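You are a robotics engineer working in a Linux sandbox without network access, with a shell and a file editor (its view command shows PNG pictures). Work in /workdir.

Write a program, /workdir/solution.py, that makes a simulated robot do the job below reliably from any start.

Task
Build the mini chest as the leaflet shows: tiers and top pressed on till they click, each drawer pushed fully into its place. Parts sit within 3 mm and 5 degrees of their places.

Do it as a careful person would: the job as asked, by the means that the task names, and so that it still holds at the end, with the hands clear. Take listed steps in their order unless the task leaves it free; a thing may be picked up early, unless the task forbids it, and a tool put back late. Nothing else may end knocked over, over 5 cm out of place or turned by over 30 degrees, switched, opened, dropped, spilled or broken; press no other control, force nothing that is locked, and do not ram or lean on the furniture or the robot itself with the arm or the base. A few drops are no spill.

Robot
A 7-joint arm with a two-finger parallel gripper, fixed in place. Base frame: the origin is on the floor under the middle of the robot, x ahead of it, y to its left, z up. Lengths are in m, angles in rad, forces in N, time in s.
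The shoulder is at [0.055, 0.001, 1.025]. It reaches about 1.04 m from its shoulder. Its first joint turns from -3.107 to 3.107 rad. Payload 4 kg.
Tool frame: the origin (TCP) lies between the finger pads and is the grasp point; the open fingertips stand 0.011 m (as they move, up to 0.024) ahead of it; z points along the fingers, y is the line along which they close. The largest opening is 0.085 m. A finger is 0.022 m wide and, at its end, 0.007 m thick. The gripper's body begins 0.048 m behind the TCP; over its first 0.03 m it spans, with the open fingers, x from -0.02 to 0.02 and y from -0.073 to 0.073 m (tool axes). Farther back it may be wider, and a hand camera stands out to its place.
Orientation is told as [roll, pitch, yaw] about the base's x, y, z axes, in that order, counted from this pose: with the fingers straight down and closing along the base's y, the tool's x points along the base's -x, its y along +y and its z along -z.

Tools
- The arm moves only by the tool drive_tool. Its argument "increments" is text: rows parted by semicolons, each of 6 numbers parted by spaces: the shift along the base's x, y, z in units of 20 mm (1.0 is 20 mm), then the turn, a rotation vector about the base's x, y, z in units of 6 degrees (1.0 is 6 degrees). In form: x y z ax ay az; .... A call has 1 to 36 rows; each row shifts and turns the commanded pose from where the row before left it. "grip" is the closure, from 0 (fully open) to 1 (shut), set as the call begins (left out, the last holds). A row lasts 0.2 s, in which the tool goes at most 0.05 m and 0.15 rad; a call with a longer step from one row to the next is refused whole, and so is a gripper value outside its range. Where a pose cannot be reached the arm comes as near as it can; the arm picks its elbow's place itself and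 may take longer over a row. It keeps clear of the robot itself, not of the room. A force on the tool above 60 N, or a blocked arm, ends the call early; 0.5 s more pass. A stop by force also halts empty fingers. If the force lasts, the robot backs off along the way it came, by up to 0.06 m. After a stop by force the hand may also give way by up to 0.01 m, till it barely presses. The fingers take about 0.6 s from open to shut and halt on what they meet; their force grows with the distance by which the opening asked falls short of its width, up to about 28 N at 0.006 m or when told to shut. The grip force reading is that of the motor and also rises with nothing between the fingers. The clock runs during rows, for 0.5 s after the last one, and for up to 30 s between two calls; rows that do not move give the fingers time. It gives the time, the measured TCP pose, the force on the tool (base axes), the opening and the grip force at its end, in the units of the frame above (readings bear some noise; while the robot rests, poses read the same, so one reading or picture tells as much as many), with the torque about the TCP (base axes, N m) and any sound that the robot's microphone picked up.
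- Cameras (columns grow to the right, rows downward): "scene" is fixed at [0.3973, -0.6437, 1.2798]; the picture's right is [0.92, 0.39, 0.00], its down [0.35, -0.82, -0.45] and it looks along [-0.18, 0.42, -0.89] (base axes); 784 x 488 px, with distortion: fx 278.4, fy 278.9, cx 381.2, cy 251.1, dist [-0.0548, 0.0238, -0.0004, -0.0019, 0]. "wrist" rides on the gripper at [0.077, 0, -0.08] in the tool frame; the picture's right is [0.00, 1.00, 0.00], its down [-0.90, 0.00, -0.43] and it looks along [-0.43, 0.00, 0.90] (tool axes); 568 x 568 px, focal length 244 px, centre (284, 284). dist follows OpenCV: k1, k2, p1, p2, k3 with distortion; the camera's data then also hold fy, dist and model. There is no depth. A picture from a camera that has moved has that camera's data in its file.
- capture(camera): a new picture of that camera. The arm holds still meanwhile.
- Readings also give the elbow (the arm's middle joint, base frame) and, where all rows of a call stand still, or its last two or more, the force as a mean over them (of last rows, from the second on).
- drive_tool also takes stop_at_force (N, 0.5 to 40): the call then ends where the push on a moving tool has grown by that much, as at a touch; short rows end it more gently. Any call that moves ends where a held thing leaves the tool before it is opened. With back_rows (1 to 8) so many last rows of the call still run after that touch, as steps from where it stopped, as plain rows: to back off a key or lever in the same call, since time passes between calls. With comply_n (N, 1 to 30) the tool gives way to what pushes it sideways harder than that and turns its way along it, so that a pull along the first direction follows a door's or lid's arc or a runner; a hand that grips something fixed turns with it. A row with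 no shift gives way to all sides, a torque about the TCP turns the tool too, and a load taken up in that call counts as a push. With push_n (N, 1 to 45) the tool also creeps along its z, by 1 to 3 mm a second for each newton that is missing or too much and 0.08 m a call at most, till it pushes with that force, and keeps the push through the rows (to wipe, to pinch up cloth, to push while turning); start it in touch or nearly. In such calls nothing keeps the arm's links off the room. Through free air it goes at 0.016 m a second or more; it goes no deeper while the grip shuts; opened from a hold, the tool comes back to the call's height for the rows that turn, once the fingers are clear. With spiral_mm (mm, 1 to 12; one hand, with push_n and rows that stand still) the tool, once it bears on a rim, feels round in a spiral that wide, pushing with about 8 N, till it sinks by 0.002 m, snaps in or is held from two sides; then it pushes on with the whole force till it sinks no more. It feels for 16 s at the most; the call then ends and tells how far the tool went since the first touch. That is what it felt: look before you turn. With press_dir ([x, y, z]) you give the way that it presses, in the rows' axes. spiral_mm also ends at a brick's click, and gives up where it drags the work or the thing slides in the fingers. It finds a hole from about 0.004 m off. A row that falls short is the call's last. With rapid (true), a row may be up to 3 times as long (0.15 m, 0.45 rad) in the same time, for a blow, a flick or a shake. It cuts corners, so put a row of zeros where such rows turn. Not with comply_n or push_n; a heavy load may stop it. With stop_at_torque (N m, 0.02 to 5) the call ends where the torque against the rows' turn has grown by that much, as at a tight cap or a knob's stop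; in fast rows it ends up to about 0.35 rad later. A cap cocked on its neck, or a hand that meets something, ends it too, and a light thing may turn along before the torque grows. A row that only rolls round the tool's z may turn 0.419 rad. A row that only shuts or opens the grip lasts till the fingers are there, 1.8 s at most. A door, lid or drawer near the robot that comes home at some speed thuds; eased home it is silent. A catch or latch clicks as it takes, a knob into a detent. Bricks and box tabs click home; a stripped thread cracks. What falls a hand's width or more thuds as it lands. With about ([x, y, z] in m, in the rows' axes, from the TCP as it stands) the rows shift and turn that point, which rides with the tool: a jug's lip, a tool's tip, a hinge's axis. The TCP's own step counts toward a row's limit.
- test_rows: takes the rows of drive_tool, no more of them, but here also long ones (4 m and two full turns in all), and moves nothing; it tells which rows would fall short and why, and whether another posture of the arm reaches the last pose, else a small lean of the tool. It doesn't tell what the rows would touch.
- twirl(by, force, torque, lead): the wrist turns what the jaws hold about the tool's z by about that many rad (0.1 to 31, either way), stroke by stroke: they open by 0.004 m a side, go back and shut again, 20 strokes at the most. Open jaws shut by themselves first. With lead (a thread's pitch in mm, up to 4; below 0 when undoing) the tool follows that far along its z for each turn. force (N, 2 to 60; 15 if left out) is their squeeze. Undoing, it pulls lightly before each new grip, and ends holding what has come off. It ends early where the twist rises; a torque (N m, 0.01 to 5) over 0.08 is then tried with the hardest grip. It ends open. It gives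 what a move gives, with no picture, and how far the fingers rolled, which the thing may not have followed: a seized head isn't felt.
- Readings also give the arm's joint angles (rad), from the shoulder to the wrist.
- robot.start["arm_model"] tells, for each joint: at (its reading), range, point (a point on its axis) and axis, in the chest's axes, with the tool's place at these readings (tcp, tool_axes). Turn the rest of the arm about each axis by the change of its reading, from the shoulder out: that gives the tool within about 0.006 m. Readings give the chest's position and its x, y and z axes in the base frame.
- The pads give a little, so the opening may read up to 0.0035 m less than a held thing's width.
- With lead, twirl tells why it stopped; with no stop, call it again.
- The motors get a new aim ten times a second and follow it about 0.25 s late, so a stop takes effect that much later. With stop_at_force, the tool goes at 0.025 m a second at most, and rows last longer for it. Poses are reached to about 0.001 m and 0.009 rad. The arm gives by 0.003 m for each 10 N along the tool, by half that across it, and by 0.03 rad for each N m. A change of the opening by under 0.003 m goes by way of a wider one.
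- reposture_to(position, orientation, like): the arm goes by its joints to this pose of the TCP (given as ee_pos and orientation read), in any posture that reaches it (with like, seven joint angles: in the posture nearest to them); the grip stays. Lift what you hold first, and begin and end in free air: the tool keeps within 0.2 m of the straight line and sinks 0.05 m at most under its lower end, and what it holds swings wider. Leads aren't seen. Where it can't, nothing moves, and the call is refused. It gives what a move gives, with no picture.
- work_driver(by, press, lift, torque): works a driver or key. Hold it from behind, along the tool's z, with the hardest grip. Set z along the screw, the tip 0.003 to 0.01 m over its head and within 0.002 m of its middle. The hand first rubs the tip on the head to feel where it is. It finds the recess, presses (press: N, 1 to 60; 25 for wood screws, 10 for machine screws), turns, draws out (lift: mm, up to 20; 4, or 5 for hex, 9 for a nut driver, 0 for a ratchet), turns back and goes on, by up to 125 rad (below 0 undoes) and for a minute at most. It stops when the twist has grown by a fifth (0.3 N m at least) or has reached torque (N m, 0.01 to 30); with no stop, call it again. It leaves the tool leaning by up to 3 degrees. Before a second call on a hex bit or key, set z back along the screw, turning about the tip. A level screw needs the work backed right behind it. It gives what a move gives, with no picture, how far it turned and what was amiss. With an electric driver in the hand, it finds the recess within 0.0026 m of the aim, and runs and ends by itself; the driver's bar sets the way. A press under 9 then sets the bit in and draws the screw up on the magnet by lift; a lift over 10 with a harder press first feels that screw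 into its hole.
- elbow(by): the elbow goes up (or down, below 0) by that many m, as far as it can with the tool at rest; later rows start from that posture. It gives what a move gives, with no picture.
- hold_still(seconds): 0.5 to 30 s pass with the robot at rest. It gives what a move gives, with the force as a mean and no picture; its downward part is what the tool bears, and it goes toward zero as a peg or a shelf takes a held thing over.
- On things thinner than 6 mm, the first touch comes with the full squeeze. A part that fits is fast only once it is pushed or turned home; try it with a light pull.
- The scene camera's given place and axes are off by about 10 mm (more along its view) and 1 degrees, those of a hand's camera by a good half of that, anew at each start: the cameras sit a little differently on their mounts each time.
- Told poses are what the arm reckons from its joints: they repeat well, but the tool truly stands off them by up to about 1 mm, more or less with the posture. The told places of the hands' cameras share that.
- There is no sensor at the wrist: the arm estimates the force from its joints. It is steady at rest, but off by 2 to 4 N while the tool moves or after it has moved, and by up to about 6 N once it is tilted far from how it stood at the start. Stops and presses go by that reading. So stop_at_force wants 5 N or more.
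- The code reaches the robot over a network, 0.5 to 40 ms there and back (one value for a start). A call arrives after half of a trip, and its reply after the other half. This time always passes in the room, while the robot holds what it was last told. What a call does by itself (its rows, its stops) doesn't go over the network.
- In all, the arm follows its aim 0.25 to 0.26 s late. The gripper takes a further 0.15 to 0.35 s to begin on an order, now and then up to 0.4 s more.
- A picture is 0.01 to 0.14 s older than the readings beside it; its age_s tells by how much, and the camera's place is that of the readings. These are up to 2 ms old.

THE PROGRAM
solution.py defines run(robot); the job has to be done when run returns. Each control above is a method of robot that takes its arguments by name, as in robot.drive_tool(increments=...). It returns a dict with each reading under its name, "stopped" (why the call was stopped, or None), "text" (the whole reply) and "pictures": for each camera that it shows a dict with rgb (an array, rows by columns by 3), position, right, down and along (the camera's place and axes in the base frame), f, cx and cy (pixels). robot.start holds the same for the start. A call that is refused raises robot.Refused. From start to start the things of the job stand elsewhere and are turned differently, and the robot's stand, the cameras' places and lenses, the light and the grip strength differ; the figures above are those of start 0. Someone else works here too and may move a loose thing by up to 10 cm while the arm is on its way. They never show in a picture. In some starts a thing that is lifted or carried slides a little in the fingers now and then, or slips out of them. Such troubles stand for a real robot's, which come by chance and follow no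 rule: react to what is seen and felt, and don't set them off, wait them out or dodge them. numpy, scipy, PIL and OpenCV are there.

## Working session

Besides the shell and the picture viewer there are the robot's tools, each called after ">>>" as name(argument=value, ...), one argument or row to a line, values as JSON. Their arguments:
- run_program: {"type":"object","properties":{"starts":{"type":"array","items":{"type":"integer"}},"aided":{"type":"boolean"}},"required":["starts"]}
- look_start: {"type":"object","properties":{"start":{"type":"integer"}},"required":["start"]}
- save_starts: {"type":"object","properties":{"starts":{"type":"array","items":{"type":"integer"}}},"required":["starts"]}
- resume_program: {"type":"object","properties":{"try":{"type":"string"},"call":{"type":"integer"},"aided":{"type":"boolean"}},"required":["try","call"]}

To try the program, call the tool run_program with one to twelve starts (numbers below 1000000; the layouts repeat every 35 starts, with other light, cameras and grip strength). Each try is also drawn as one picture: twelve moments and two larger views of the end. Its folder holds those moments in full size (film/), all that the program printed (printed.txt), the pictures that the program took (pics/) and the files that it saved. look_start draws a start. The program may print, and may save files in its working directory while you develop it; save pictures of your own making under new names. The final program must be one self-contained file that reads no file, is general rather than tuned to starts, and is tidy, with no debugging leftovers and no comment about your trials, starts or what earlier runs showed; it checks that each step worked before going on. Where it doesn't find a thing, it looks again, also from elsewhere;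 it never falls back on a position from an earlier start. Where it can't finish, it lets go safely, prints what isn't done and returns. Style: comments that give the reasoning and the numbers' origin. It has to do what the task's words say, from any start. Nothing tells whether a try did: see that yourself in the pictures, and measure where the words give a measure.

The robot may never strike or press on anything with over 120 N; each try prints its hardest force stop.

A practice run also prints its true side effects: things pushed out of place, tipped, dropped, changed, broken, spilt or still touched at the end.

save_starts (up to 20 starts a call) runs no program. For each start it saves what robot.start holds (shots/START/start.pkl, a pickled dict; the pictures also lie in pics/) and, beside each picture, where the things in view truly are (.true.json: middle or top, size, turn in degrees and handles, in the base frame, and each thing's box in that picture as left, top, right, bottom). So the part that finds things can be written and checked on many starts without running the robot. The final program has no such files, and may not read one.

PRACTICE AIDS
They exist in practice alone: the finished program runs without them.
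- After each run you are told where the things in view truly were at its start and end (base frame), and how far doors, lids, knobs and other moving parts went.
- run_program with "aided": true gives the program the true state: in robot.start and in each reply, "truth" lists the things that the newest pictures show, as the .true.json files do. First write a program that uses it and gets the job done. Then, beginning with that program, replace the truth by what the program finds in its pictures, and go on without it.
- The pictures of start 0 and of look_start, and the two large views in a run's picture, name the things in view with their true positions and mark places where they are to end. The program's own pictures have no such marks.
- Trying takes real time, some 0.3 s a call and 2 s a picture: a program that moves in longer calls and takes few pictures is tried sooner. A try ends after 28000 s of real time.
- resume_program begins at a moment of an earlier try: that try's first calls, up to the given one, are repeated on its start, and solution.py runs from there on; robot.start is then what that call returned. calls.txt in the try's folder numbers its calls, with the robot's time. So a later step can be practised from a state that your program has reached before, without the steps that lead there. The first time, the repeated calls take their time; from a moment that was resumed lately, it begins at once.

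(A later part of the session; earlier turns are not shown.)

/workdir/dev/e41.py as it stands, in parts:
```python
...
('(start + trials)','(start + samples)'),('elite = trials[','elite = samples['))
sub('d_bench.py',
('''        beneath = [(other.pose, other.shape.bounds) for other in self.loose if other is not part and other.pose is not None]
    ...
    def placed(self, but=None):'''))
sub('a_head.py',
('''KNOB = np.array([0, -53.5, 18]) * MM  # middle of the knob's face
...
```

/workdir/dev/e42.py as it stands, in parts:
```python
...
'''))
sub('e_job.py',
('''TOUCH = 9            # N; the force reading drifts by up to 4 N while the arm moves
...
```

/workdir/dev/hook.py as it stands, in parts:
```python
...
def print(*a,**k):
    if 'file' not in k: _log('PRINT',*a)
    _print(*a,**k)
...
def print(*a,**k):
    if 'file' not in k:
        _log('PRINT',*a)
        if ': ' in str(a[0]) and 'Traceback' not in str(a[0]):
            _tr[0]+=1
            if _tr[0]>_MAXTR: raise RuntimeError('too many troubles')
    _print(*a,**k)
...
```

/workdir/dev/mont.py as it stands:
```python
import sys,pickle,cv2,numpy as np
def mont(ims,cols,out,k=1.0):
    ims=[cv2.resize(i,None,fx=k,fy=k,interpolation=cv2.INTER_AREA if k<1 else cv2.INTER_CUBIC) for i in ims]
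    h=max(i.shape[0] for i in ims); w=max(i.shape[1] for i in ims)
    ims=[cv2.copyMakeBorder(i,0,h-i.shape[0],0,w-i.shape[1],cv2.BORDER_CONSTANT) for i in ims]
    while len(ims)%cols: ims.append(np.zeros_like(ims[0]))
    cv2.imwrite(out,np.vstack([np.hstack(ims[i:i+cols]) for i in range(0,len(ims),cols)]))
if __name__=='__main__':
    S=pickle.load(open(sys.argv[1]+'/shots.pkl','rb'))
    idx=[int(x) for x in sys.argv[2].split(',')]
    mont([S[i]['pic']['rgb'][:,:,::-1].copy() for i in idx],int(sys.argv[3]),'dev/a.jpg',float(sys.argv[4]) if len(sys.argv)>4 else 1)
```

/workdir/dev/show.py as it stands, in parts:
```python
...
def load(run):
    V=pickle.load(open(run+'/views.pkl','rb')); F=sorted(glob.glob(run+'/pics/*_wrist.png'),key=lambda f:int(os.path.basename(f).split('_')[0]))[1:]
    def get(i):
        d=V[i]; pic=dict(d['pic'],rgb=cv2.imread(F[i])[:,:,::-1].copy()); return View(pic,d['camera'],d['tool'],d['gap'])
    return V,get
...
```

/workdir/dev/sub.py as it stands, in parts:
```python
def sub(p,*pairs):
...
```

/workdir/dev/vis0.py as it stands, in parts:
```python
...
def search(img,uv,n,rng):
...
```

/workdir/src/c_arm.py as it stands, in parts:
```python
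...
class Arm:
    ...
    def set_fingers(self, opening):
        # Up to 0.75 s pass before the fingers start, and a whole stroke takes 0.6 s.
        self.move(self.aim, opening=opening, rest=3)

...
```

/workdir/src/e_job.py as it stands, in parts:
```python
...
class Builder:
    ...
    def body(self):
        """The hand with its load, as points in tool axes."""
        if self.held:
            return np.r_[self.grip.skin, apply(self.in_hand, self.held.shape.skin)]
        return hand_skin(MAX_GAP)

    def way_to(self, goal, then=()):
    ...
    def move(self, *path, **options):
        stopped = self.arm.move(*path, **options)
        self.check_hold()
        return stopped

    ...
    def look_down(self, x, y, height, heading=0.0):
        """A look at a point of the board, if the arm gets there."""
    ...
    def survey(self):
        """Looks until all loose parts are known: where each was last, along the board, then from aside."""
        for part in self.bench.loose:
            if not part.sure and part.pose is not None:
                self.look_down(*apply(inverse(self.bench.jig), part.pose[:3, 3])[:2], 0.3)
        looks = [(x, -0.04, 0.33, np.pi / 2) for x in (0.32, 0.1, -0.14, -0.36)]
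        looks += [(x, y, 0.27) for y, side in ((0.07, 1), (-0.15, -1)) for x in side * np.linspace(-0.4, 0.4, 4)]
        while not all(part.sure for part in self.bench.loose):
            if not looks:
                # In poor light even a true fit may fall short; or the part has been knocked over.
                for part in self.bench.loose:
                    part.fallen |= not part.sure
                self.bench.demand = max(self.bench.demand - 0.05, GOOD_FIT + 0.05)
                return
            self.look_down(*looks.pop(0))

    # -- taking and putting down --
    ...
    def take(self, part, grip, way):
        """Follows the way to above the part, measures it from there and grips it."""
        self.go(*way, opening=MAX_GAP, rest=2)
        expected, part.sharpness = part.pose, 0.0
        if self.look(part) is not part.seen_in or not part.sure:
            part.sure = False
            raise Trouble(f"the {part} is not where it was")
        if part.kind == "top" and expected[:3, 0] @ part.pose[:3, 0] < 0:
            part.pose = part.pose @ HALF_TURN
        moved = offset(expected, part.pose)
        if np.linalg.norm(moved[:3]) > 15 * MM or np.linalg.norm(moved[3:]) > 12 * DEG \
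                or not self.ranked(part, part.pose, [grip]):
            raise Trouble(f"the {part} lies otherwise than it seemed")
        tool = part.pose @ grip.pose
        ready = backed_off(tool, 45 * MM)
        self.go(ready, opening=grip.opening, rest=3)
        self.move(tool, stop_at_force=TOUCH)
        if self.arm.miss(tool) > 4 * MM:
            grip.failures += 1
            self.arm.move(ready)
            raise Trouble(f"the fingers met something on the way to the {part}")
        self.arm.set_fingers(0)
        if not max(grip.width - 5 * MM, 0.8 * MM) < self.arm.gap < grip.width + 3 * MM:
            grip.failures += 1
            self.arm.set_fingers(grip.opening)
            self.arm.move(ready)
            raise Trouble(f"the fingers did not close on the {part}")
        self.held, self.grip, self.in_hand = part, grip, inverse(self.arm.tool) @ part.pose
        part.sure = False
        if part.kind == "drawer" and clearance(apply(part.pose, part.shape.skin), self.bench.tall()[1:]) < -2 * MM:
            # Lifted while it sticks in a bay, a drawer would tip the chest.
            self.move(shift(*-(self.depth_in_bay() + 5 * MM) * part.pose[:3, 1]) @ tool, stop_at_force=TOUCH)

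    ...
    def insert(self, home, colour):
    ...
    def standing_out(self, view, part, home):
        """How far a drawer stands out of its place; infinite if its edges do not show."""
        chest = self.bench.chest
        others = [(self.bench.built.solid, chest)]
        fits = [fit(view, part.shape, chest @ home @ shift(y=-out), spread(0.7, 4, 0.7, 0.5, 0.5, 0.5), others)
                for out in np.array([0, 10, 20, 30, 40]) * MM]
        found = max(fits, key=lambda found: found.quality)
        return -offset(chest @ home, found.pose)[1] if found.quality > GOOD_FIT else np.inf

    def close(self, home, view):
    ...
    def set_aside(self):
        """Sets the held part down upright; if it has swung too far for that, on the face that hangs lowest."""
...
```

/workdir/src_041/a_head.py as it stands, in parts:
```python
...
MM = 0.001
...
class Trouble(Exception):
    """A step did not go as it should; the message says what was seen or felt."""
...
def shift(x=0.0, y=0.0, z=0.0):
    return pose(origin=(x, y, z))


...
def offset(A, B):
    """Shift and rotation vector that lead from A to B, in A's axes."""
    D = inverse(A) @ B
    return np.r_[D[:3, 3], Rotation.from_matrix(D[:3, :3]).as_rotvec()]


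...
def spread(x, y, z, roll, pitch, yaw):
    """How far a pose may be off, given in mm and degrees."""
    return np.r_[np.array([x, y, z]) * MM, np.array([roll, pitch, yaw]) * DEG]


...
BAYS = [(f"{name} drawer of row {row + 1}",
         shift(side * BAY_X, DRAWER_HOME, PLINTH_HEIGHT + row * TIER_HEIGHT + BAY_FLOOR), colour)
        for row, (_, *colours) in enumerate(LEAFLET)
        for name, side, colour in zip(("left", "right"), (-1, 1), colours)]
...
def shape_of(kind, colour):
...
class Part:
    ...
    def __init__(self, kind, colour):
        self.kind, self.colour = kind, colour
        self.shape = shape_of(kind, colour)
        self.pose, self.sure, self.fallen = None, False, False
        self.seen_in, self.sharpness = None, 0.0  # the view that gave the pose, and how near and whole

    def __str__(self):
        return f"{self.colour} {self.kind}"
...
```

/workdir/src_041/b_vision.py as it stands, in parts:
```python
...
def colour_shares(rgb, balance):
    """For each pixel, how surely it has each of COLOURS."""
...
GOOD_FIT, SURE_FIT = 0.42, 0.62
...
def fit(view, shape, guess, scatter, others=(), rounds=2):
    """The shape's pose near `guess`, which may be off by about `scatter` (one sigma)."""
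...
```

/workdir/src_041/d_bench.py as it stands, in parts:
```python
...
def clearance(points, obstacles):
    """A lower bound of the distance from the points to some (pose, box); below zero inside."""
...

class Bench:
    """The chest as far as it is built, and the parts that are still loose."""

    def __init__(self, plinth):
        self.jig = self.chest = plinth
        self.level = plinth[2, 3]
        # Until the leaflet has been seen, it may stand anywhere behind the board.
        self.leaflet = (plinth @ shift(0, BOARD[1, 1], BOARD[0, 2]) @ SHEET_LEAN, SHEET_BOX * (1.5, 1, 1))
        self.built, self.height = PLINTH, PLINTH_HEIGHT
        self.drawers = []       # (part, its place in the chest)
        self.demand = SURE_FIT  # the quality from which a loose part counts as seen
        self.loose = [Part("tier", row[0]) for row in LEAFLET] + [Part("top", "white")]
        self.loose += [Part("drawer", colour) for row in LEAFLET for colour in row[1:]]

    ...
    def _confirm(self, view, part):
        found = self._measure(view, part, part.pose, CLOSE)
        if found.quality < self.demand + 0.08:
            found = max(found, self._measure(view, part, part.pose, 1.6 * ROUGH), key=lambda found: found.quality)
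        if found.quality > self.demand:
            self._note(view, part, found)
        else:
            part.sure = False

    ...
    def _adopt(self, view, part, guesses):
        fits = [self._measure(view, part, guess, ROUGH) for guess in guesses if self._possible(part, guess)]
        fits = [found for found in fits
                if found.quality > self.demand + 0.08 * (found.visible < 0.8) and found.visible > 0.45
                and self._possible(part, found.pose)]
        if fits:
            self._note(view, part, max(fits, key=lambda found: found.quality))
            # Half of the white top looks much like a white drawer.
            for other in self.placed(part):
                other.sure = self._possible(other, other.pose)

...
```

```bash
cd /workdir; n=$(grep -n 'STEP left drawer of row 3' runs/042_start99/log.txt | cut -d: -f1); sed -n "$n,+70p" runs/042_start99/log.txt | cut -c1-200; grep 'white drawer' runs/042_start99/log.txt | grep -v PRINT | awk '$6>0.5' | cut -c1-120 | head -40; cat dev/show.py
```

```text
 423.8 STEP left drawer of row 3 cpu 39 wall 762
 423.8   test True 0.7s
 423.8   test True 0.3s
 423.8 TAKE white drawer (389.8 -189.2 -1.2 | 6.8 3.5 47.8) grip w 54 lean 10.0 final True
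 435.3   move 47 {'opening': 0.085, 'rest': 2} at [ 412.6 -209.4   80.7] err [-1.6 -0.1  1.8] F [-0.3  0.8  0.4] gap 0.0848 q [ 0.4 -0.6  1.2 -1. ]   10.9s
 435.3 view 44
 435.3     meas white drawer q 0.58 vis 1.00 fill 0.81 (388.1 -190.1 0.0 | 6.2 5.6 47.7) 
 435.3     meas white drawer q 0.58 vis 1.00 fill 0.81 (388.1 -190.2 0.1 | 6.2 5.7 47.7) 
 435.3     meas white drawer q 0.58 vis 1.00 fill 0.81 (388.1 -190.2 0.0 | 6.2 5.7 47.7) search
 435.3 PRINT left drawer of row 3: the white drawer is not where it was
 435.3   test True 0.6s
 441.5   move 24 {'opening': 0.085, 'rest': 2} at [ 389.7 -266.1  221.5] err [-0.1  0.1  1.5] F [-0.9  1.1  0.3] gap 0.0853 q [-0.   0.   1.1  0.8]   5.8s
 441.5 view 45
 441.5     meas orange drawer q 0.85 vis 0.62 fill 0.99 (329.9 -61.8 0.1 | -0.0 0.0 -90.1) 
 441.5     meas white drawer q 0.85 vis 1.00 fill 0.99 (389.1 -189.4 -2.1 | 5.5 3.4 47.3) search
 441.5   test True 0.6s
 441.5   test True 0.2s
 441.5 TAKE white drawer (389.1 -189.4 -2.1 | 5.5 3.4 47.3) grip w 54 lean 10.0 final True
 447.8   move 24 {'opening': 0.085, 'rest': 2} at [ 411.8 -210.1   80.2] err [-1.2 -0.8  1.5] F [-1.4 -0.1  0.5] gap 0.0848 q [ 0.4 -0.6  1.1 -1.1]   6.6s
 447.8 view 46
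 447.8     meas white drawer q 0.59 vis 1.00 fill 0.82 (388.0 -190.4 0.0 | 6.1 5.6 47.7) 
 447.8     meas white drawer q 0.59 vis 1.00 fill 0.82 (388.0 -190.5 0.1 | 6.1 5.7 47.7) 
 447.8     meas white drawer q 0.59 vis 1.00 fill 0.82 (388.0 -190.4 0.0 | 6.1 5.6 47.7) search
 447.8 PRINT left drawer of row 3: the white drawer is not where it was
 447.8   test True 0.6s
 454.0   move 24 {'opening': 0.085, 'rest': 2} at [ 388.9 -266.7  220.6] err [-0.3 -0.3  0.6] F [-0.7 -1.3  0.8] gap 0.0848 q [-0.   0.   1.1  0.8]   6.1s
 454.0 view 47
 454.0     meas orange drawer q 0.88 vis 0.60 fill 0.99 (329.7 -61.7 0.2 | -0.0 -0.0 -89.9) 
 454.0     meas white drawer q 0.84 vis 1.00 fill 0.98 (389.0 -189.3 -1.8 | 5.6 3.4 47.3) search
 454.0   test True 0.7s
 454.0   test True 0.3s
 454.0 TAKE white drawer (389.0 -189.3 -1.8 | 5.6 3.4 47.3) grip w 54 lean 10.0 final True
 460.2   move 24 {'opening': 0.085, 'rest': 2} at [ 412.9 -209.4   79. ] err [-0.  -0.1  0. ] F [-1.1 -0.4 -0.3] gap 0.0848 q [ 0.4 -0.6  1.2 -1.1]   6.2s
 460.2 view 48
 460.2     meas white drawer q 0.58 vis 1.00 fill 0.81 (387.9 -190.4 -0.2 | 6.2 5.6 47.6) 
 460.2     meas white drawer q 0.59 vis 1.00 fill 0.81 (387.9 -190.5 -0.2 | 6.2 5.8 47.7) 
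 460.2     meas white drawer q 0.59 vis 1.00 fill 0.81 (387.9 -190.4 -0.2 | 6.2 5.6 47.6) search
 460.2 PRINT left drawer of row 3: the white drawer is not where it was
 460.2   test True 0.5s
 466.4   move 24 {'opening': 0.085, 'rest': 2} at [ 388.2 -266.6  221.3] err [-0.8 -0.3  1.3] F [-0.6 -0.3  0.2] gap 0.0848 q [-0.   0.   1.1  0.8]   6.5s
 466.4 view 49
 466.4     meas white drawer q 0.84 vis 1.00 fill 0.98 (388.7 -189.3 -1.5 | 6.0 3.6 47.5) search
 466.4     meas orange drawer q 0.85 vis 0.59 fill 0.99 (329.3 -61.9 0.1 | -0.0 -0.0 -89.8) search
 466.4     meas orange drawer q 0.11 vis 0.98 fill 0.85 (584.2 -95.6 0.0 | -0.0 0.0 -89.7) search
 466.4     meas orange drawer q 0.22 vis 0.68 fill 0.81 (353.1 -63.8 0.0 | -0.0 0.0 -77.6) search
 466.4   test True 1.2s
 466.4   test True 0.3s
 466.4 TAKE white drawer (388.7 -189.3 -1.5 | 6.0 3.6 47.5) grip w 54 lean 10.0 final True
 472.9   move 24 {'opening': 0.085, 'rest': 2} at [ 412.  -209.1   79.9] err [-0.8  0.2  0.9] F [-1.6 -0.9  1.6] gap 0.0848 q [ 0.4 -0.6  1.2 -1.1]   6.7s
 472.9 view 50
 472.9     meas white drawer q 0.59 vis 1.00 fill 0.82 (388.1 -190.4 -0.1 | 6.1 5.7 47.6) 
 472.9     meas white drawer q 0.60 vis 1.00 fill 0.82 (388.1 -190.5 -0.0 | 6.1 5.8 47.6) 
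 472.9     meas white drawer q 0.60 vis 1.00 fill 0.82 (388.1 -190.5 -0.1 | 6.1 5.7 47.6) search
 472.9 PRINT left drawer of row 3: the white drawer is not where it was
 472.9   test True 0.6s
 479.1   move 24 {'opening': 0.085, 'rest': 2} at [ 389.  -265.4  220.2] err [0.3 0.9 0.2] F [-1.3  0.7  0.1] gap 0.0848 q [-0.   0.   1.1  0.8]   6.0s
 479.1 view 51
 479.1     meas orange drawer q 0.84 vis 0.63 fill 0.99 (329.7 -61.9 0.2 | 0.0 -0.0 -89.9) 
 479.1     meas white drawer q 0.85 vis 1.00 fill 0.99 (388.8 -189.5 -1.8 | 5.7 3.7 47.3) search
 479.1   test True 1.0s
 479.1   test True 0.3s
 479.1 TAKE white drawer (388.8 -189.5 -1.8 | 5.7 3.7 47.3) grip w 54 lean 10.0 final True
 485.4   move 24 {'opening': 0.085, 'rest': 2} at [ 412.2 -209.1   78.1] err [-0.7  0.3 -0.7] F [-2.  -1.   1.7] gap 0.0848 q [ 0.4 -0.6  1.1 -1.1]   6.0s
 485.4 view 52
 485.4     meas white drawer q 0.59 vis 1.00 fill 0.81 (388.0 -190.5 0.1 | 6.2 5.8 47.6) 
 485.4     meas white drawer q 0.59 vis 1.00 fill 0.81 (388.0 -190.6 0.1 | 6.1 6.0 47.6) 
 485.4     meas white drawer q 0.60 vis 1.00 fill 0.99 (375.7 -181.7 -3.5 | 7.5 -7.3 -130.8) search
 485.4 PRINT left drawer of row 3: the white drawer is not where it was
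 485.4   test True 0.7s
 491.6   move 24 {'opening': 0.085, 'rest': 2} at [ 388.5 -264.6  219.9] err [-0.4  1.9 -0.1] F [-1.2 -0.5  0.2] gap 0.0848 q [-0.   0.   1.1  0.8]   6.4s
 491.6 view 53
  31.5     meas white drawer q 0.86 vis 1.00 fill 0.99 (-227.7 -187.6 0.1 | -0.0 -0.0 -96.5) search
  31.5     meas white drawer q 0.60 vis 1.00 fill 0.98 (393.4 -189.3 -3.3 | -4.8 -5.6 -133.9) search
  31.5     meas white drawer q 0.60 vis 1.00 fill 0.98 (393.4 -189.3 -3.3 | -4.8 -5.6 -133.9) search
  57.4     meas white drawer q 0.86 vis 1.00 fill 0.99 (389.8 -189.2 -1.2 | 6.8 3.5 47.8) search
  65.8     meas white drawer q 0.87 vis 1.00 fill 0.99 (-227.6 -187.3 0.2 | -0.0 0.0 -96.6) 
  69.7     meas white drawer q 0.89 vis 1.00 fill 0.99 (-227.4 -186.4 0.0 | 0.0 -0.0 -96.6) 
 284.3     meas white drawer q 0.82 vis 1.00 fill 0.98 (-227.8 -186.2 0.5 | -0.2 -0.0 -96.4) 
 317.7 OUT white drawer 0.3 fill 0.92
 435.3     meas white drawer q 0.58 vis 1.00 fill 0.81 (388.1 -190.1 0.0 | 6.2 5.6 47.7) 
 435.3     meas white drawer q 0.58 vis 1.00 fill 0.81 (388.1 -190.2 0.1 | 6.2 5.7 47.7) 
 435.3     meas white drawer q 0.58 vis 1.00 fill 0.81 (388.1 -190.2 0.0 | 6.2 5.7 47.7) search
 441.5     meas white drawer q 0.85 vis 1.00 fill 0.99 (389.1 -189.4 -2.1 | 5.5 3.4 47.3) search
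 447.8     meas white drawer q 0.59 vis 1.00 fill 0.82 (388.0 -190.4 0.0 | 6.1 5.6 47.7) 
 447.8     meas white drawer q 0.59 vis 1.00 fill 0.82 (388.0 -190.5 0.1 | 6.1 5.7 47.7) 
 447.8     meas white drawer q 0.59 vis 1.00 fill 0.82 (388.0 -190.4 0.0 | 6.1 5.6 47.7) search
 454.0     meas white drawer q 0.84 vis 1.00 fill 0.98 (389.0 -189.3 -1.8 | 5.6 3.4 47.3) search
 460.2     meas white drawer q 0.58 vis 1.00 fill 0.81 (387.9 -190.4 -0.2 | 6.2 5.6 47.6) 
 460.2     meas white drawer q 0.59 vis 1.00 fill 0.81 (387.9 -190.5 -0.2 | 6.2 5.8 47.7) 
 460.2     meas white drawer q 0.59 vis 1.00 fill 0.81 (387.9 -190.4 -0.2 | 6.2 5.6 47.6) search
 466.4     meas white drawer q 0.84 vis 1.00 fill 0.98 (388.7 -189.3 -1.5 | 6.0 3.6 47.5) search
 472.9     meas white drawer q 0.59 vis 1.00 fill 0.82 (388.1 -190.4 -0.1 | 6.1 5.7 47.6) 
 472.9     meas white drawer q 0.60 vis 1.00 fill 0.82 (388.1 -190.5 -0.0 | 6.1 5.8 47.6) 
 472.9     meas white drawer q 0.60 vis 1.00 fill 0.82 (388.1 -190.5 -0.1 | 6.1 5.7 47.6) search
 479.1     meas white drawer q 0.85 vis 1.00 fill 0.99 (388.8 -189.5 -1.8 | 5.7 3.7 47.3) search
 485.4     meas white drawer q 0.59 vis 1.00 fill 0.81 (388.0 -190.5 0.1 | 6.2 5.8 47.6) 
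 485.4     meas white drawer q 0.59 vis 1.00 fill 0.81 (388.0 -190.6 0.1 | 6.1 6.0 47.6) 
 485.4     meas white drawer q 0.60 vis 1.00 fill 0.99 (375.7 -181.7 -3.5 | 7.5 -7.3 -130.8) search
 491.6     meas white drawer q 0.85 vis 1.00 fill 0.98 (388.4 -189.7 -1.3 | 6.3 4.3 47.4) search
 497.9     meas white drawer q 0.56 vis 1.00 fill 0.80 (388.1 -190.6 -0.3 | 6.1 5.7 47.6) 
 497.9     meas white drawer q 0.56 vis 1.00 fill 0.80 (388.1 -190.7 -0.2 | 6.1 5.9 47.6) 
 497.9     meas white drawer q 0.56 vis 1.00 fill 0.80 (388.1 -190.7 -0.3 | 6.1 5.8 47.6) search
 504.2     meas white drawer q 0.82 vis 1.00 fill 0.98 (389.0 -189.3 -1.8 | 5.4 3.4 47.4) search
 510.5     meas white drawer q 0.60 vis 1.00 fill 0.83 (387.9 -190.6 -0.0 | 6.1 5.8 47.6) 
 510.5     meas white drawer q 0.60 vis 1.00 fill 0.83 (387.9 -190.7 0.0 | 6.0 6.0 47.7) 
 510.5     meas white drawer q 0.61 vis 1.00 fill 0.83 (387.9 -190.6 -0.0 | 6.1 5.9 47.7) search
 516.7     meas white drawer q 0.84 vis 1.00 fill 0.98 (388.7 -189.4 -1.8 | 5.4 3.6 47.2) search
 523.4     meas white drawer q 0.61 vis 1.00 fill 0.82 (388.0 -190.4 0.1 | 6.1 5.7 47.6) 
 523.4     meas white drawer q 0.61 vis 1.00 fill 0.82 (388.0 -190.4 0.1 | 6.1 5.8 47.6) 
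 523.4     meas white drawer q 0.61 vis 1.00 fill 0.82 (388.0 -190.4 0.1 | 6.2 5.7 47.6) search
 529.6     meas white drawer q 0.82 vis 1.00 fill 0.99 (388.5 -189.4 -1.3 | 6.1 3.9 47.6) search
# usage: show.py RUN i,j,k cols scale
exec(open('/workdir/dev/util.py').read())
def load(run):
    V=pickle.load(open(run+'/views.pkl','rb')); F=sorted(glob.glob(run+'/pics/*_wrist.png'),key=lambda f:int(os.path.basename(f).split('_')[0]))[1:]
    def get(i):
        d=V[i]; pic=dict(d['pic'],rgb=cv2.imread(F[i])[:,:,::-1].copy()); return View(pic,d['camera'],d['tool'],d['gap'])
    return V,get
if __name__=='__main__':
    run=glob.glob('/workdir/runs/'+sys.argv[1]+'*')[0]; V,get=load(run); ims=[]; k=float(sys.argv[4]) if len(sys.argv)>4 else 1
    for i in map(int,sys.argv[2].split(',')):
        v=get(i); fits=V[i]['fits'] if len(sys.argv)<6 else []
        hid=lambda tag:[(s[0],T) for t,s,T,q in fits if t!=tag and t in('held','chest')]
        im=draw(v,[(Shape(*s),T,'%.2f'%q,hid(t)) for t,s,T,q in fits if q>.3],max(k,1),mask=False); cv2.putText(im,str(i),(5,25),0,.9,(0,0,255),2); ims.append(im)
    mont(ims,int(sys.argv[3]),'/workdir/dev/a.jpg',min(k,1))
```

```bash
cd /workdir; export OMP_NUM_THREADS=1; python dev/show.py 042_start99 44,45 2 1.4 raw
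```

```text
(no output)
```

View /workdir/dev/a.jpg

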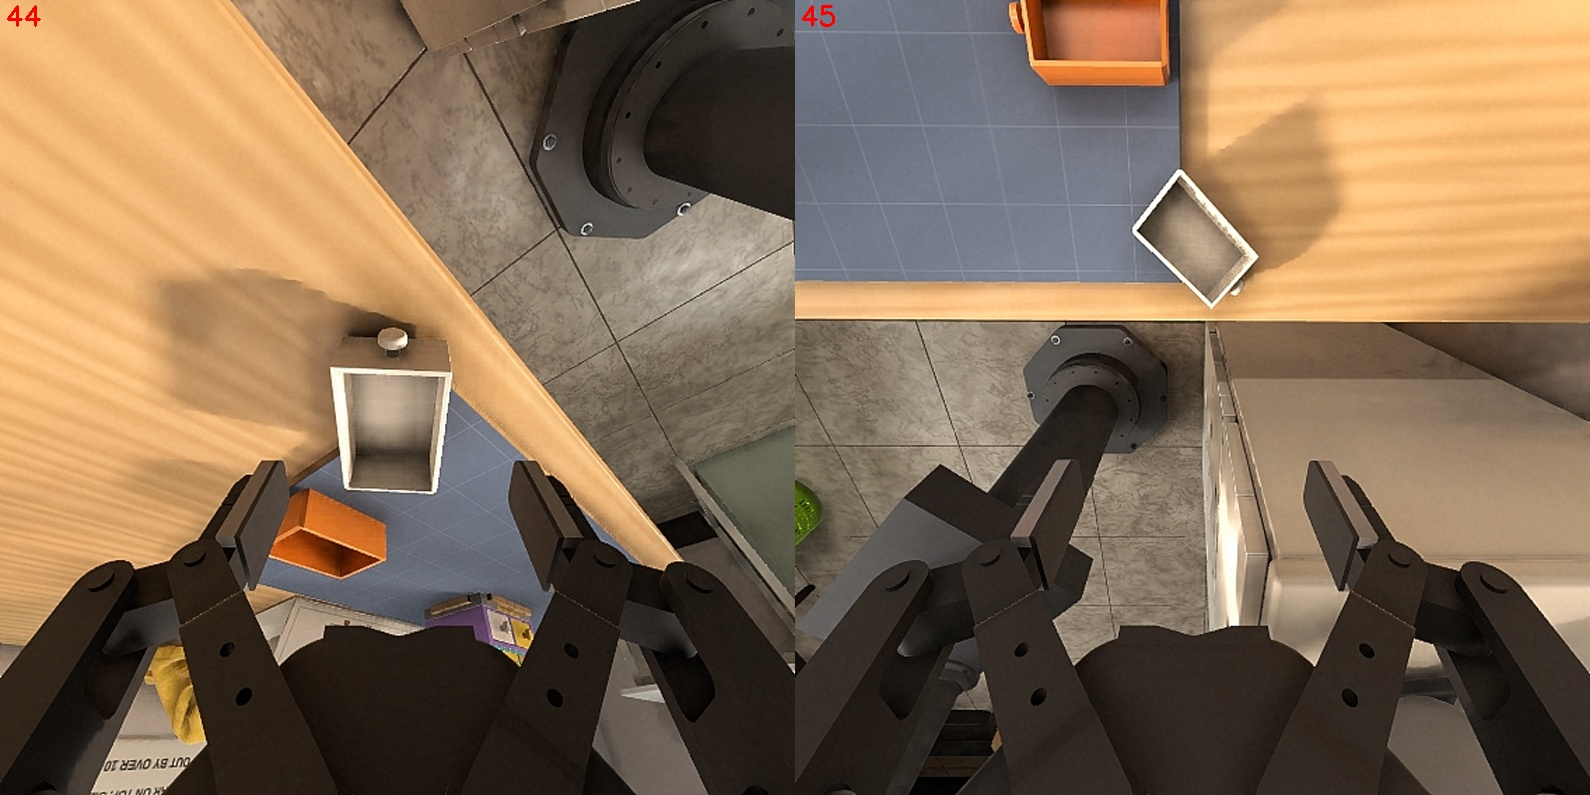

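```bash
cd /workdir; for s in 86 101 108 109; do echo == $s; grep -n -B14 'lies otherwise' runs/042_start$s/log.txt | grep -E 'TAKE|PRINT|meas' | awk '/TAKE/{c=$4" "$5} /TAKE|PRINT/||index($0,c){print}' | cut -c1-150; done
```

```text
== 86
296- 276.3     meas orange drawer q 0.80 vis 1.00 fill 0.98 (155.4 -14.8 0.3 | 0.1 0.1 -84.8) 
302- 276.3 TAKE orange drawer (-329.7 -79.6 0.9 | 0.1 -0.0 89.8) grip w 54 lean 10.0 final True
305- 281.5     meas orange drawer q 0.11 vis 1.00 fill 0.59 (-325.9 -81.5 0.3 | -0.1 0.0 88.8) 
306- 281.5     meas orange drawer q 0.11 vis 1.00 fill 0.59 (-325.9 -81.5 0.3 | -0.1 -0.0 88.9) 
307- 281.5     meas orange drawer q 0.80 vis 1.00 fill 0.99 (-262.3 -82.3 0.9 | -0.2 0.0 89.6) search
308- 281.5     meas orange drawer q 0.18 vis 0.80 fill 0.58 (-229.8 -82.5 0.8 | -0.1 -0.0 -90.3) search
309- 281.5     meas orange drawer q 0.23 vis 1.00 fill 0.72 (-302.2 -82.1 1.4 | 0.1 -0.0 89.7) search
310: 281.5 PRINT left drawer of row 2: the orange drawer lies otherwise than it seemed
313- 281.5 TAKE orange drawer (-262.3 -82.3 0.9 | -0.2 0.0 89.6) grip w 54 lean 10.0 final True
316- 284.4     meas orange drawer q 0.48 vis 1.00 fill 0.92 (-257.3 -83.3 0.8 | -0.1 0.0 89.8) 
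317- 284.4     meas orange drawer q 0.86 vis 1.00 fill 0.99 (-244.6 -83.3 0.8 | -0.0 0.0 89.7) 
318: 284.4 PRINT left drawer of row 2: the orange drawer lies otherwise than it seemed
== 101
364- 354.5 TAKE yellow drawer (270.0 28.0 0.0 | 0.0 0.0 60.0) grip w 54 lean 15.0 final True
367- 360.5     meas yellow drawer q 0.86 vis 1.00 fill 0.99 (269.7 28.5 1.1 | 0.0 0.0 59.9) 
368: 360.5 PRINT right drawer of row 2: the yellow drawer lies otherwise than it seemed
== 108
279- 254.2 TAKE white drawer (410.9 -169.3 -3.6 | -7.0 -1.0 -98.8) grip w 54 lean 22.5 final True
282- 259.6     meas white drawer q 0.01 vis 1.00 fill 0.28 (406.6 -166.6 -0.4 | 0.1 -0.0 84.8) 
283- 259.6     meas white drawer q 0.29 vis 1.00 fill 0.71 (422.1 -193.9 -0.7 | -20.7 2.8 -105.8) 
284- 259.6     meas white drawer q 0.78 vis 1.00 fill 1.00 (458.0 -206.2 -8.1 | -0.3 0.0 -110.4) search
285- 259.6     meas white drawer q 0.17 vis 0.91 fill 0.90 (483.7 -227.8 0.1 | -0.0 -0.0 -132.8) search
286: 259.6 PRINT right drawer of row 1: the white drawer lies otherwise than it seemed
== 109
268- 218.5     meas pink tier q 0.00 vis 0.37 fill 0.00 (-0.5 -6.7 134.0 | 176.7 1.6 178.0) search
271- 218.5 TAKE pink tier (172.9 15.1 0.5 | 0.1 -0.1 -1.1) grip w 5 lean 0.0 final True
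274- 222.7     meas pink tier q 0.03 vis 0.86 fill 0.52 (173.3 3.7 40.5 | -179.9 -0.2 -179.3) 
275- 222.7     meas pink tier q 0.11 vis 0.93 fill 0.60 (156.2 1.0 -0.1 | -0.0 -0.1 -175.4) 
277- 222.7     meas pink tier q 0.93 vis 0.92 fill 0.99 (159.4 -37.8 -0.5 | 0.1 -0.1 4.6) search
278- 222.7     meas pink tier q 0.30 vis 0.84 fill 0.65 (219.7 -33.1 -0.4 | 0.1 -0.2 4.6) search
279- 222.7     meas pink tier q 0.07 vis 1.00 fill 0.43 (180.8 9.8 -7.4 | -4.4 -11.3 98.3) search
280- 222.7     meas pink tier q 0.65 vis 0.60 fill 0.93 (99.0 -42.8 -0.7 | 0.1 0.0 4.5) search
281- 222.7     meas pink tier q 0.00 vis 0.00 fill 0.00 (-216.3 -112.7 0.0 | 0.0 0.0 -0.1) search
282: 222.7 PRINT pink tier: the pink tier lies otherwise than it seemed
```

```bash
cd /workdir; cat > dev/e43.py <<'E'
import sys; sys.path.insert(0,'dev')
from sub import sub
sub('a_head.py',
('''        self.seen_in, self.sharpness = None, 0.0  # the view that gave the pose, and how near and whole
''','''        self.seen_in, self.sharpness = None, 0.0  # the view that gave the pose, and how near and whole
        self.misses = 0  # how often it was looked for in vain
'''))
sub('d_bench.py',
('''        self.drawers = []       # (part, its place in the chest)
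        self.demand = SURE_FIT  # the quality from which a loose part counts as seen
''','''        self.drawers = []  # (part, its place in the chest)
'''),
('''class Bench:
''','''def demand(part):
    """The quality from which a part counts as seen. In poor light a true fit falls short, so each miss lowers it."""
    return max(SURE_FIT - 0.05 * part.misses, GOOD_FIT + 0.05)


class Bench:
'''),
('found.quality < self.demand + 0.08:','found.quality < SURE_FIT + 0.08:'),
('if found.quality > self.demand:','if found.quality > demand(part):'),
('found.quality > self.demand + 0.08 * (','found.quality > demand(part) + 0.08 * ('))
sub('e_job.py',
(('''                # In poor light even a true fit''','''                return
            self.look_down(*looks.pop(0))'''),
'''                for part in self.bench.loose:
                    if not part.sure:  # it shows poorly, or it has been knocked over
                        part.misses, part.fallen = part.misses + 1, True
'''),
('''            part.sure = False
            raise Trouble(f"the {part} is not where it was")
''','''            part.sure = False
            part.misses += 1
            grip.failures += 1
            raise Trouble(f"the {part} does not show where it was")
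'''))
E
python dev/e43.py; grep -n 'demand' src/*.py; dev/build.sh dev; awk 'length>120' src/*.py
```

```text
src/d_bench.py:34:def demand(part):
src/d_bench.py:120:        if found.quality > demand(part):
src/d_bench.py:140:                if found.quality > demand(part) + 0.08 * (found.visible < 0.8) and found.visible > 0.45
1880 solution.py
```

```bash
cd /workdir; cat dev/util.py | head -30; cat dev/margins.py; cat > dev/outq.py <<'E'
exec(open('/workdir/dev/show.py').read().split("if __name__")[0])
import re
res=[];cq=[]
for run in sorted(glob.glob('/workdir/runs/039*')+glob.glob('/workdir/runs/041*')+glob.glob('/workdir/runs/042*')):
    V,get=load(run); L=open(run+'/log.txt').read().split('\n')
    last=[int(l.split()[-1]) for l in L if re.search(r' view \d+$',l)][-1]
    if 'The chest is built' not in ''.join(L): continue
    bal=get(0).balance
    v=get(last); v.shares=colour_shares(v.picture['rgb'],bal)
    tag,s,chest,q=[f for f in V[last]['fits'] if f[0]=='chest'][-1]
    qs=[]
    for name,home,colour in BAYS:
        f=fit(v,shape_of('drawer',colour),chest@home,spread(0.7,4,0.7,.5,.5,.5),[(s[0],chest)])
        g=max((fit(v,shape_of('drawer',colour),chest@home@shift(y=-o*MM),spread(0.7,4,0.7,.5,.5,.5),[(s[0],chest)]) for o in (20,30)),key=lambda f:f.quality)
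        qs.append('%.2f/%.2f'%(f.quality,g.quality))
    print(run[14:],'chest %.2f'%q,*qs,flush=True)
E
export OMP_NUM_THREADS=1; python dev/outq.py
```

```text
import sys,pickle,json,time,glob,os
sys.path.insert(0,'/workdir/dev')
exec(compile(''.join(open(f).read() for f in sorted(glob.glob('/workdir/src/*.py'))),'/workdir/dev/all.py','exec'))
open('/workdir/dev/all.py','w').write(''.join(open(f).read() for f in sorted(glob.glob('/workdir/src/*.py'))))
from mont import mont
def toolof(ee,o): return shift(*ee)@turn('xyz',o)@FINGERS_DOWN
def draw(view,items,k=2,mask=True,others=()):
    im=cv2.resize(view.picture['rgb'][:,:,::-1],None,fx=k,fy=k,interpolation=cv2.INTER_CUBIC)
    if mask:
        c,_=cv2.findContours(cv2.resize(view.covered,None,fx=k,fy=k),cv2.RETR_LIST,cv2.CHAIN_APPROX_NONE); cv2.drawContours(im,c,-1,(255,255,0),1)
    for shape,T,label,*o in items:
        e=Edges(view,shape,T,o[0] if o else (),3); f,w=e.nearest(1.)
        for u,q in zip(e.pixels,w): cv2.circle(im,tuple(((u*k+(k-1)/2)*16).astype(int)),14,(0,255,0) if q>.5 else (0,255,255) if q>.2 else (0,0,255),-1,cv2.LINE_AA,4)
        u=np.clip(view.pixels(T[None,:3,3])[0]*k,-1e4,1e4); cv2.putText(im,label,(int(u[0])-20,int(u[1])),0,.5,(255,0,0),2)
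    return im
def truth(s):
    T={}
    for c in ('scene','wrist'):
        for i,x in enumerate(json.load(open(f'/workdir/shots/{s}/pics/000_{c}.true.json'))['things']): T[(x['name'],tuple(x['centre']))]=x
    return list(T.values())
import glob,re,sys,numpy as np
F=[f for f in sorted(glob.glob('runs/*/log.txt')) if f.split('/')[1][:3] in sys.argv[1:]]
def col(p,n=6,rev=False):
    v=sorted(((float(m.group(1)),f.split('/')[1][4:].replace('start','')+'@'+l[:6].strip()) for f in F for l in open(f) for m in [re.search(p,l)] if m),reverse=rev)
    print(p,len(v),v[:n])
col(r'OUT .* fill ([\d.]+)'); col(r'OUT \w+ \w+ ([-\d.]+|inf) ',rev=True); col(r'OUT \w+ \w+ ([-\d.]+|inf) ')
col(r'chest q ([\d.]+)'); col(r'held q ([\d.]+)'); col(r'TILT ([\d.]+)',rev=True); col(r'PRESS ([\d.]+)',rev=True); col(r'END cpu ([\d.]+)',3,rev=True)
print('stops',[(f.split('/')[1],l[:6],l.split('stopped')[1][:50]) for f in F for l in open(f) if 'stopped' in l][:12])
print('pops',[(f.split('/')[1],l[:6]) for f in F for l in open(f) if 'HEARD' in l and 'snap' not in l])
039_start70 chest 0.53 0.62/0.20 0.62/0.13 0.56/0.17 0.58/0.20 0.59/0.17 0.51/0.10
039_start72 chest 0.58 0.60/0.27 0.57/0.22 0.58/0.18 0.62/0.30 0.64/0.25 0.61/0.23
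039_start75 chest 0.64 0.71/0.31 0.67/0.20 0.62/0.23 0.68/0.29 0.74/0.25 0.66/0.19
039_start77 chest 0.60 0.73/0.23 0.66/0.18 0.60/0.12 0.69/0.23 0.58/0.13 0.65/0.18
039_start78 chest 0.57 0.62/0.23 0.65/0.20 0.62/0.18 0.66/0.28 0.65/0.16 0.65/0.18
039_start81 chest 0.61 0.70/0.26 0.63/0.20 0.69/0.17 0.62/0.24 0.62/0.18 0.66/0.13
039_start82 chest 0.60 0.62/0.22 0.66/0.18 0.60/0.19 0.59/0.24 0.64/0.16 0.60/0.17
039_start83 chest 0.59 0.62/0.27 0.59/0.17 0.62/0.17 0.60/0.24 0.69/0.17 0.59/0.11
039_start84 chest 0.55 0.65/0.30 0.57/0.20 0.58/0.17 0.61/0.24 0.63/0.19 0.54/0.17
039_start85 chest 0.62 0.60/0.28 0.73/0.21 0.69/0.25 0.61/0.28 0.74/0.25 0.73/0.19
041_start87 chest 0.61 0.70/0.24 0.68/0.22 0.68/0.20 0.69/0.33 0.70/0.21 0.56/0.19
041_start88 chest 0.56 0.68/0.26 0.59/0.20 0.66/0.16 0.62/0.22 0.55/0.16 0.70/0.15
041_start89 chest 0.64 0.68/0.27 0.66/0.24 0.64/0.14 0.66/0.25 0.67/0.18 0.61/0.22
041_start90 chest 0.58 0.71/0.26 0.70/0.19 0.55/0.20 0.63/0.25 0.56/0.15 0.62/0.22
041_start91 chest 0.54 0.63/0.21 0.58/0.19 0.57/0.17 0.59/0.21 0.64/0.14 0.59/0.17
041_start92 chest 0.60 0.65/0.29 0.66/0.21 0.65/0.16 0.63/0.26 0.70/0.20 0.64/0.14
041_start93 chest 0.57 0.67/0.26 0.63/0.20 0.67/0.22 0.60/0.26 0.69/0.24 0.71/0.15
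041_start94 chest 0.55 0.69/0.27 0.61/0.20 0.62/0.23 0.57/0.26 0.63/0.23 0.58/0.16
041_start95 chest 0.59 0.64/0.28 0.59/0.20 0.58/0.20 0.62/0.26 0.66/0.16 0.70/0.17
041_start96 chest 0.55 0.64/0.26 0.66/0.26 0.66/0.24 0.60/0.24 0.65/0.24 0.61/0.16
041_start97 chest 0.63 0.66/0.29 0.68/0.20 0.64/0.22 0.65/0.30 0.73/0.21 0.68/0.22
042_start100 chest 0.61 0.62/0.25 0.66/0.22 0.60/0.19 0.58/0.23 0.56/0.20 0.67/0.21
042_start101 chest 0.62 0.71/0.24 0.65/0.24 0.66/0.16 0.71/0.26 0.69/0.20 0.72/0.19
042_start102 chest 0.56 0.65/0.26 0.57/0.21 0.65/0.22 0.57/0.22 0.64/0.22 0.60/0.15
042_start103 chest 0.56 0.68/0.26 0.57/0.24 0.67/0.22 0.62/0.26 0.67/0.23 0.63/0.17
042_start104 chest 0.57 0.66/0.23 0.62/0.15 0.61/0.16 0.60/0.19 0.66/0.18 0.58/0.11
042_start106 chest 0.54 0.59/0.24 0.64/0.22 0.59/0.17 0.64/0.28 0.63/0.20 0.58/0.19
042_start108 chest 0.56 0.69/0.27 0.62/0.22 0.60/0.21 0.64/0.25 0.68/0.25 0.65/0.16
042_start109 chest 0.55 0.62/0.24 0.63/0.18 0.62/0.17 0.64/0.27 0.66/0.14 0.60/0.18
042_start111 chest 0.48 0.60/0.25 0.56/0.19 0.60/0.21 0.58/0.25 0.59/0.19 0.57/0.14
042_start86 chest 0.55 0.60/0.23 0.62/0.20 0.62/0.17 0.67/0.26 0.50/0.16 0.62/0.22
042_start98 chest 0.64 0.69/0.29 0.69/0.23 0.63/0.17 0.69/0.27 0.69/0.21 0.68/0.26
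```

```bash
cd /workdir; cat > dev/e44.py <<'E'
import sys; sys.path.insert(0,'dev')
from sub import sub
sub('e_job.py',
('''        """Follows the way to above the part, measures it from there and grips it."""
''','''        """Follows the way to above the part, measures it from there and grips it."""
        grip.failures += 1  # taken back once it holds; a grip that fails gives way to another
'''),
('''            part.sure = False
            part.misses += 1
            grip.failures += 1
''','''            part.misses, part.sure = part.misses + 1, False
'''),
('''            grip.failures += 1
            self.arm.move(ready)
''','''            self.arm.move(ready)
'''),
('''            grip.failures += 1
            self.arm.set_fingers(grip.opening)
''','''            self.arm.set_fingers(grip.opening)
'''),
('''        part.sure = False
        if part.kind == "drawer" and clearance(''','''        part.sure = False
        grip.failures -= 1
        if part.kind == "drawer" and clearance('''),
('''        if self.held:
            self.set_aside()
        if self.arm.contorted:''','''        if self.held:
            self.grip.failures += 1
            self.set_aside()
        if self.arm.contorted:'''),
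('''        return -offset(chest @ home, found.pose)[1] if found.quality > GOOD_FIT else np.inf
''','''        # Most of a drawer lies in its bay's shade: a true fit has 0.5 or more, a false one a third at most.
        return -offset(chest @ home, found.pose)[1] if found.quality > GOOD_FIT - 0.05 else np.inf
'''))
E
python dev/e44.py; dev/build.sh dev; awk 'length>120' src/*.py; sed -n '/def take/,/def carrying/p' src/e_job.py
```

```text
1880 solution.py
    def take(self, part, grip, way):
        """Follows the way to above the part, measures it from there and grips it."""
        grip.failures += 1  # taken back once it holds; a grip that fails gives way to another
        self.go(*way, opening=MAX_GAP, rest=2)
        expected, part.sharpness = part.pose, 0.0
        if self.look(part) is not part.seen_in or not part.sure:
            part.misses, part.sure = part.misses + 1, False
            raise Trouble(f"the {part} does not show where it was")
        if part.kind == "top" and expected[:3, 0] @ part.pose[:3, 0] < 0:
            part.pose = part.pose @ HALF_TURN
        moved = offset(expected, part.pose)
        if np.linalg.norm(moved[:3]) > 15 * MM or np.linalg.norm(moved[3:]) > 12 * DEG \
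                or not self.ranked(part, part.pose, [grip]):
            raise Trouble(f"the {part} lies otherwise than it seemed")
        tool = part.pose @ grip.pose
        ready = backed_off(tool, 45 * MM)
        self.go(ready, opening=grip.opening, rest=3)
        self.move(tool, stop_at_force=TOUCH)
        if self.arm.miss(tool) > 4 * MM:
            self.arm.move(ready)
            raise Trouble(f"the fingers met something on the way to the {part}")
        self.arm.set_fingers(0)
        if not max(grip.width - 5 * MM, 0.8 * MM) < self.arm.gap < grip.width + 3 * MM:
            self.arm.set_fingers(grip.opening)
            self.arm.move(ready)
            raise Trouble(f"the fingers did not close on the {part}")
        self.held, self.grip, self.in_hand = part, grip, inverse(self.arm.tool) @ part.pose
        part.sure = False
        grip.failures -= 1
        if part.kind == "drawer" and clearance(apply(part.pose, part.shape.skin), self.bench.tall()[1:]) < -2 * MM:
            # Lifted while it sticks in a bay, a drawer would tip the chest.
            self.move(shift(*-(self.depth_in_bay() + 5 * MM) * part.pose[:3, 1]) @ tool, stop_at_force=TOUCH)

    def carrying(self, T):
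```

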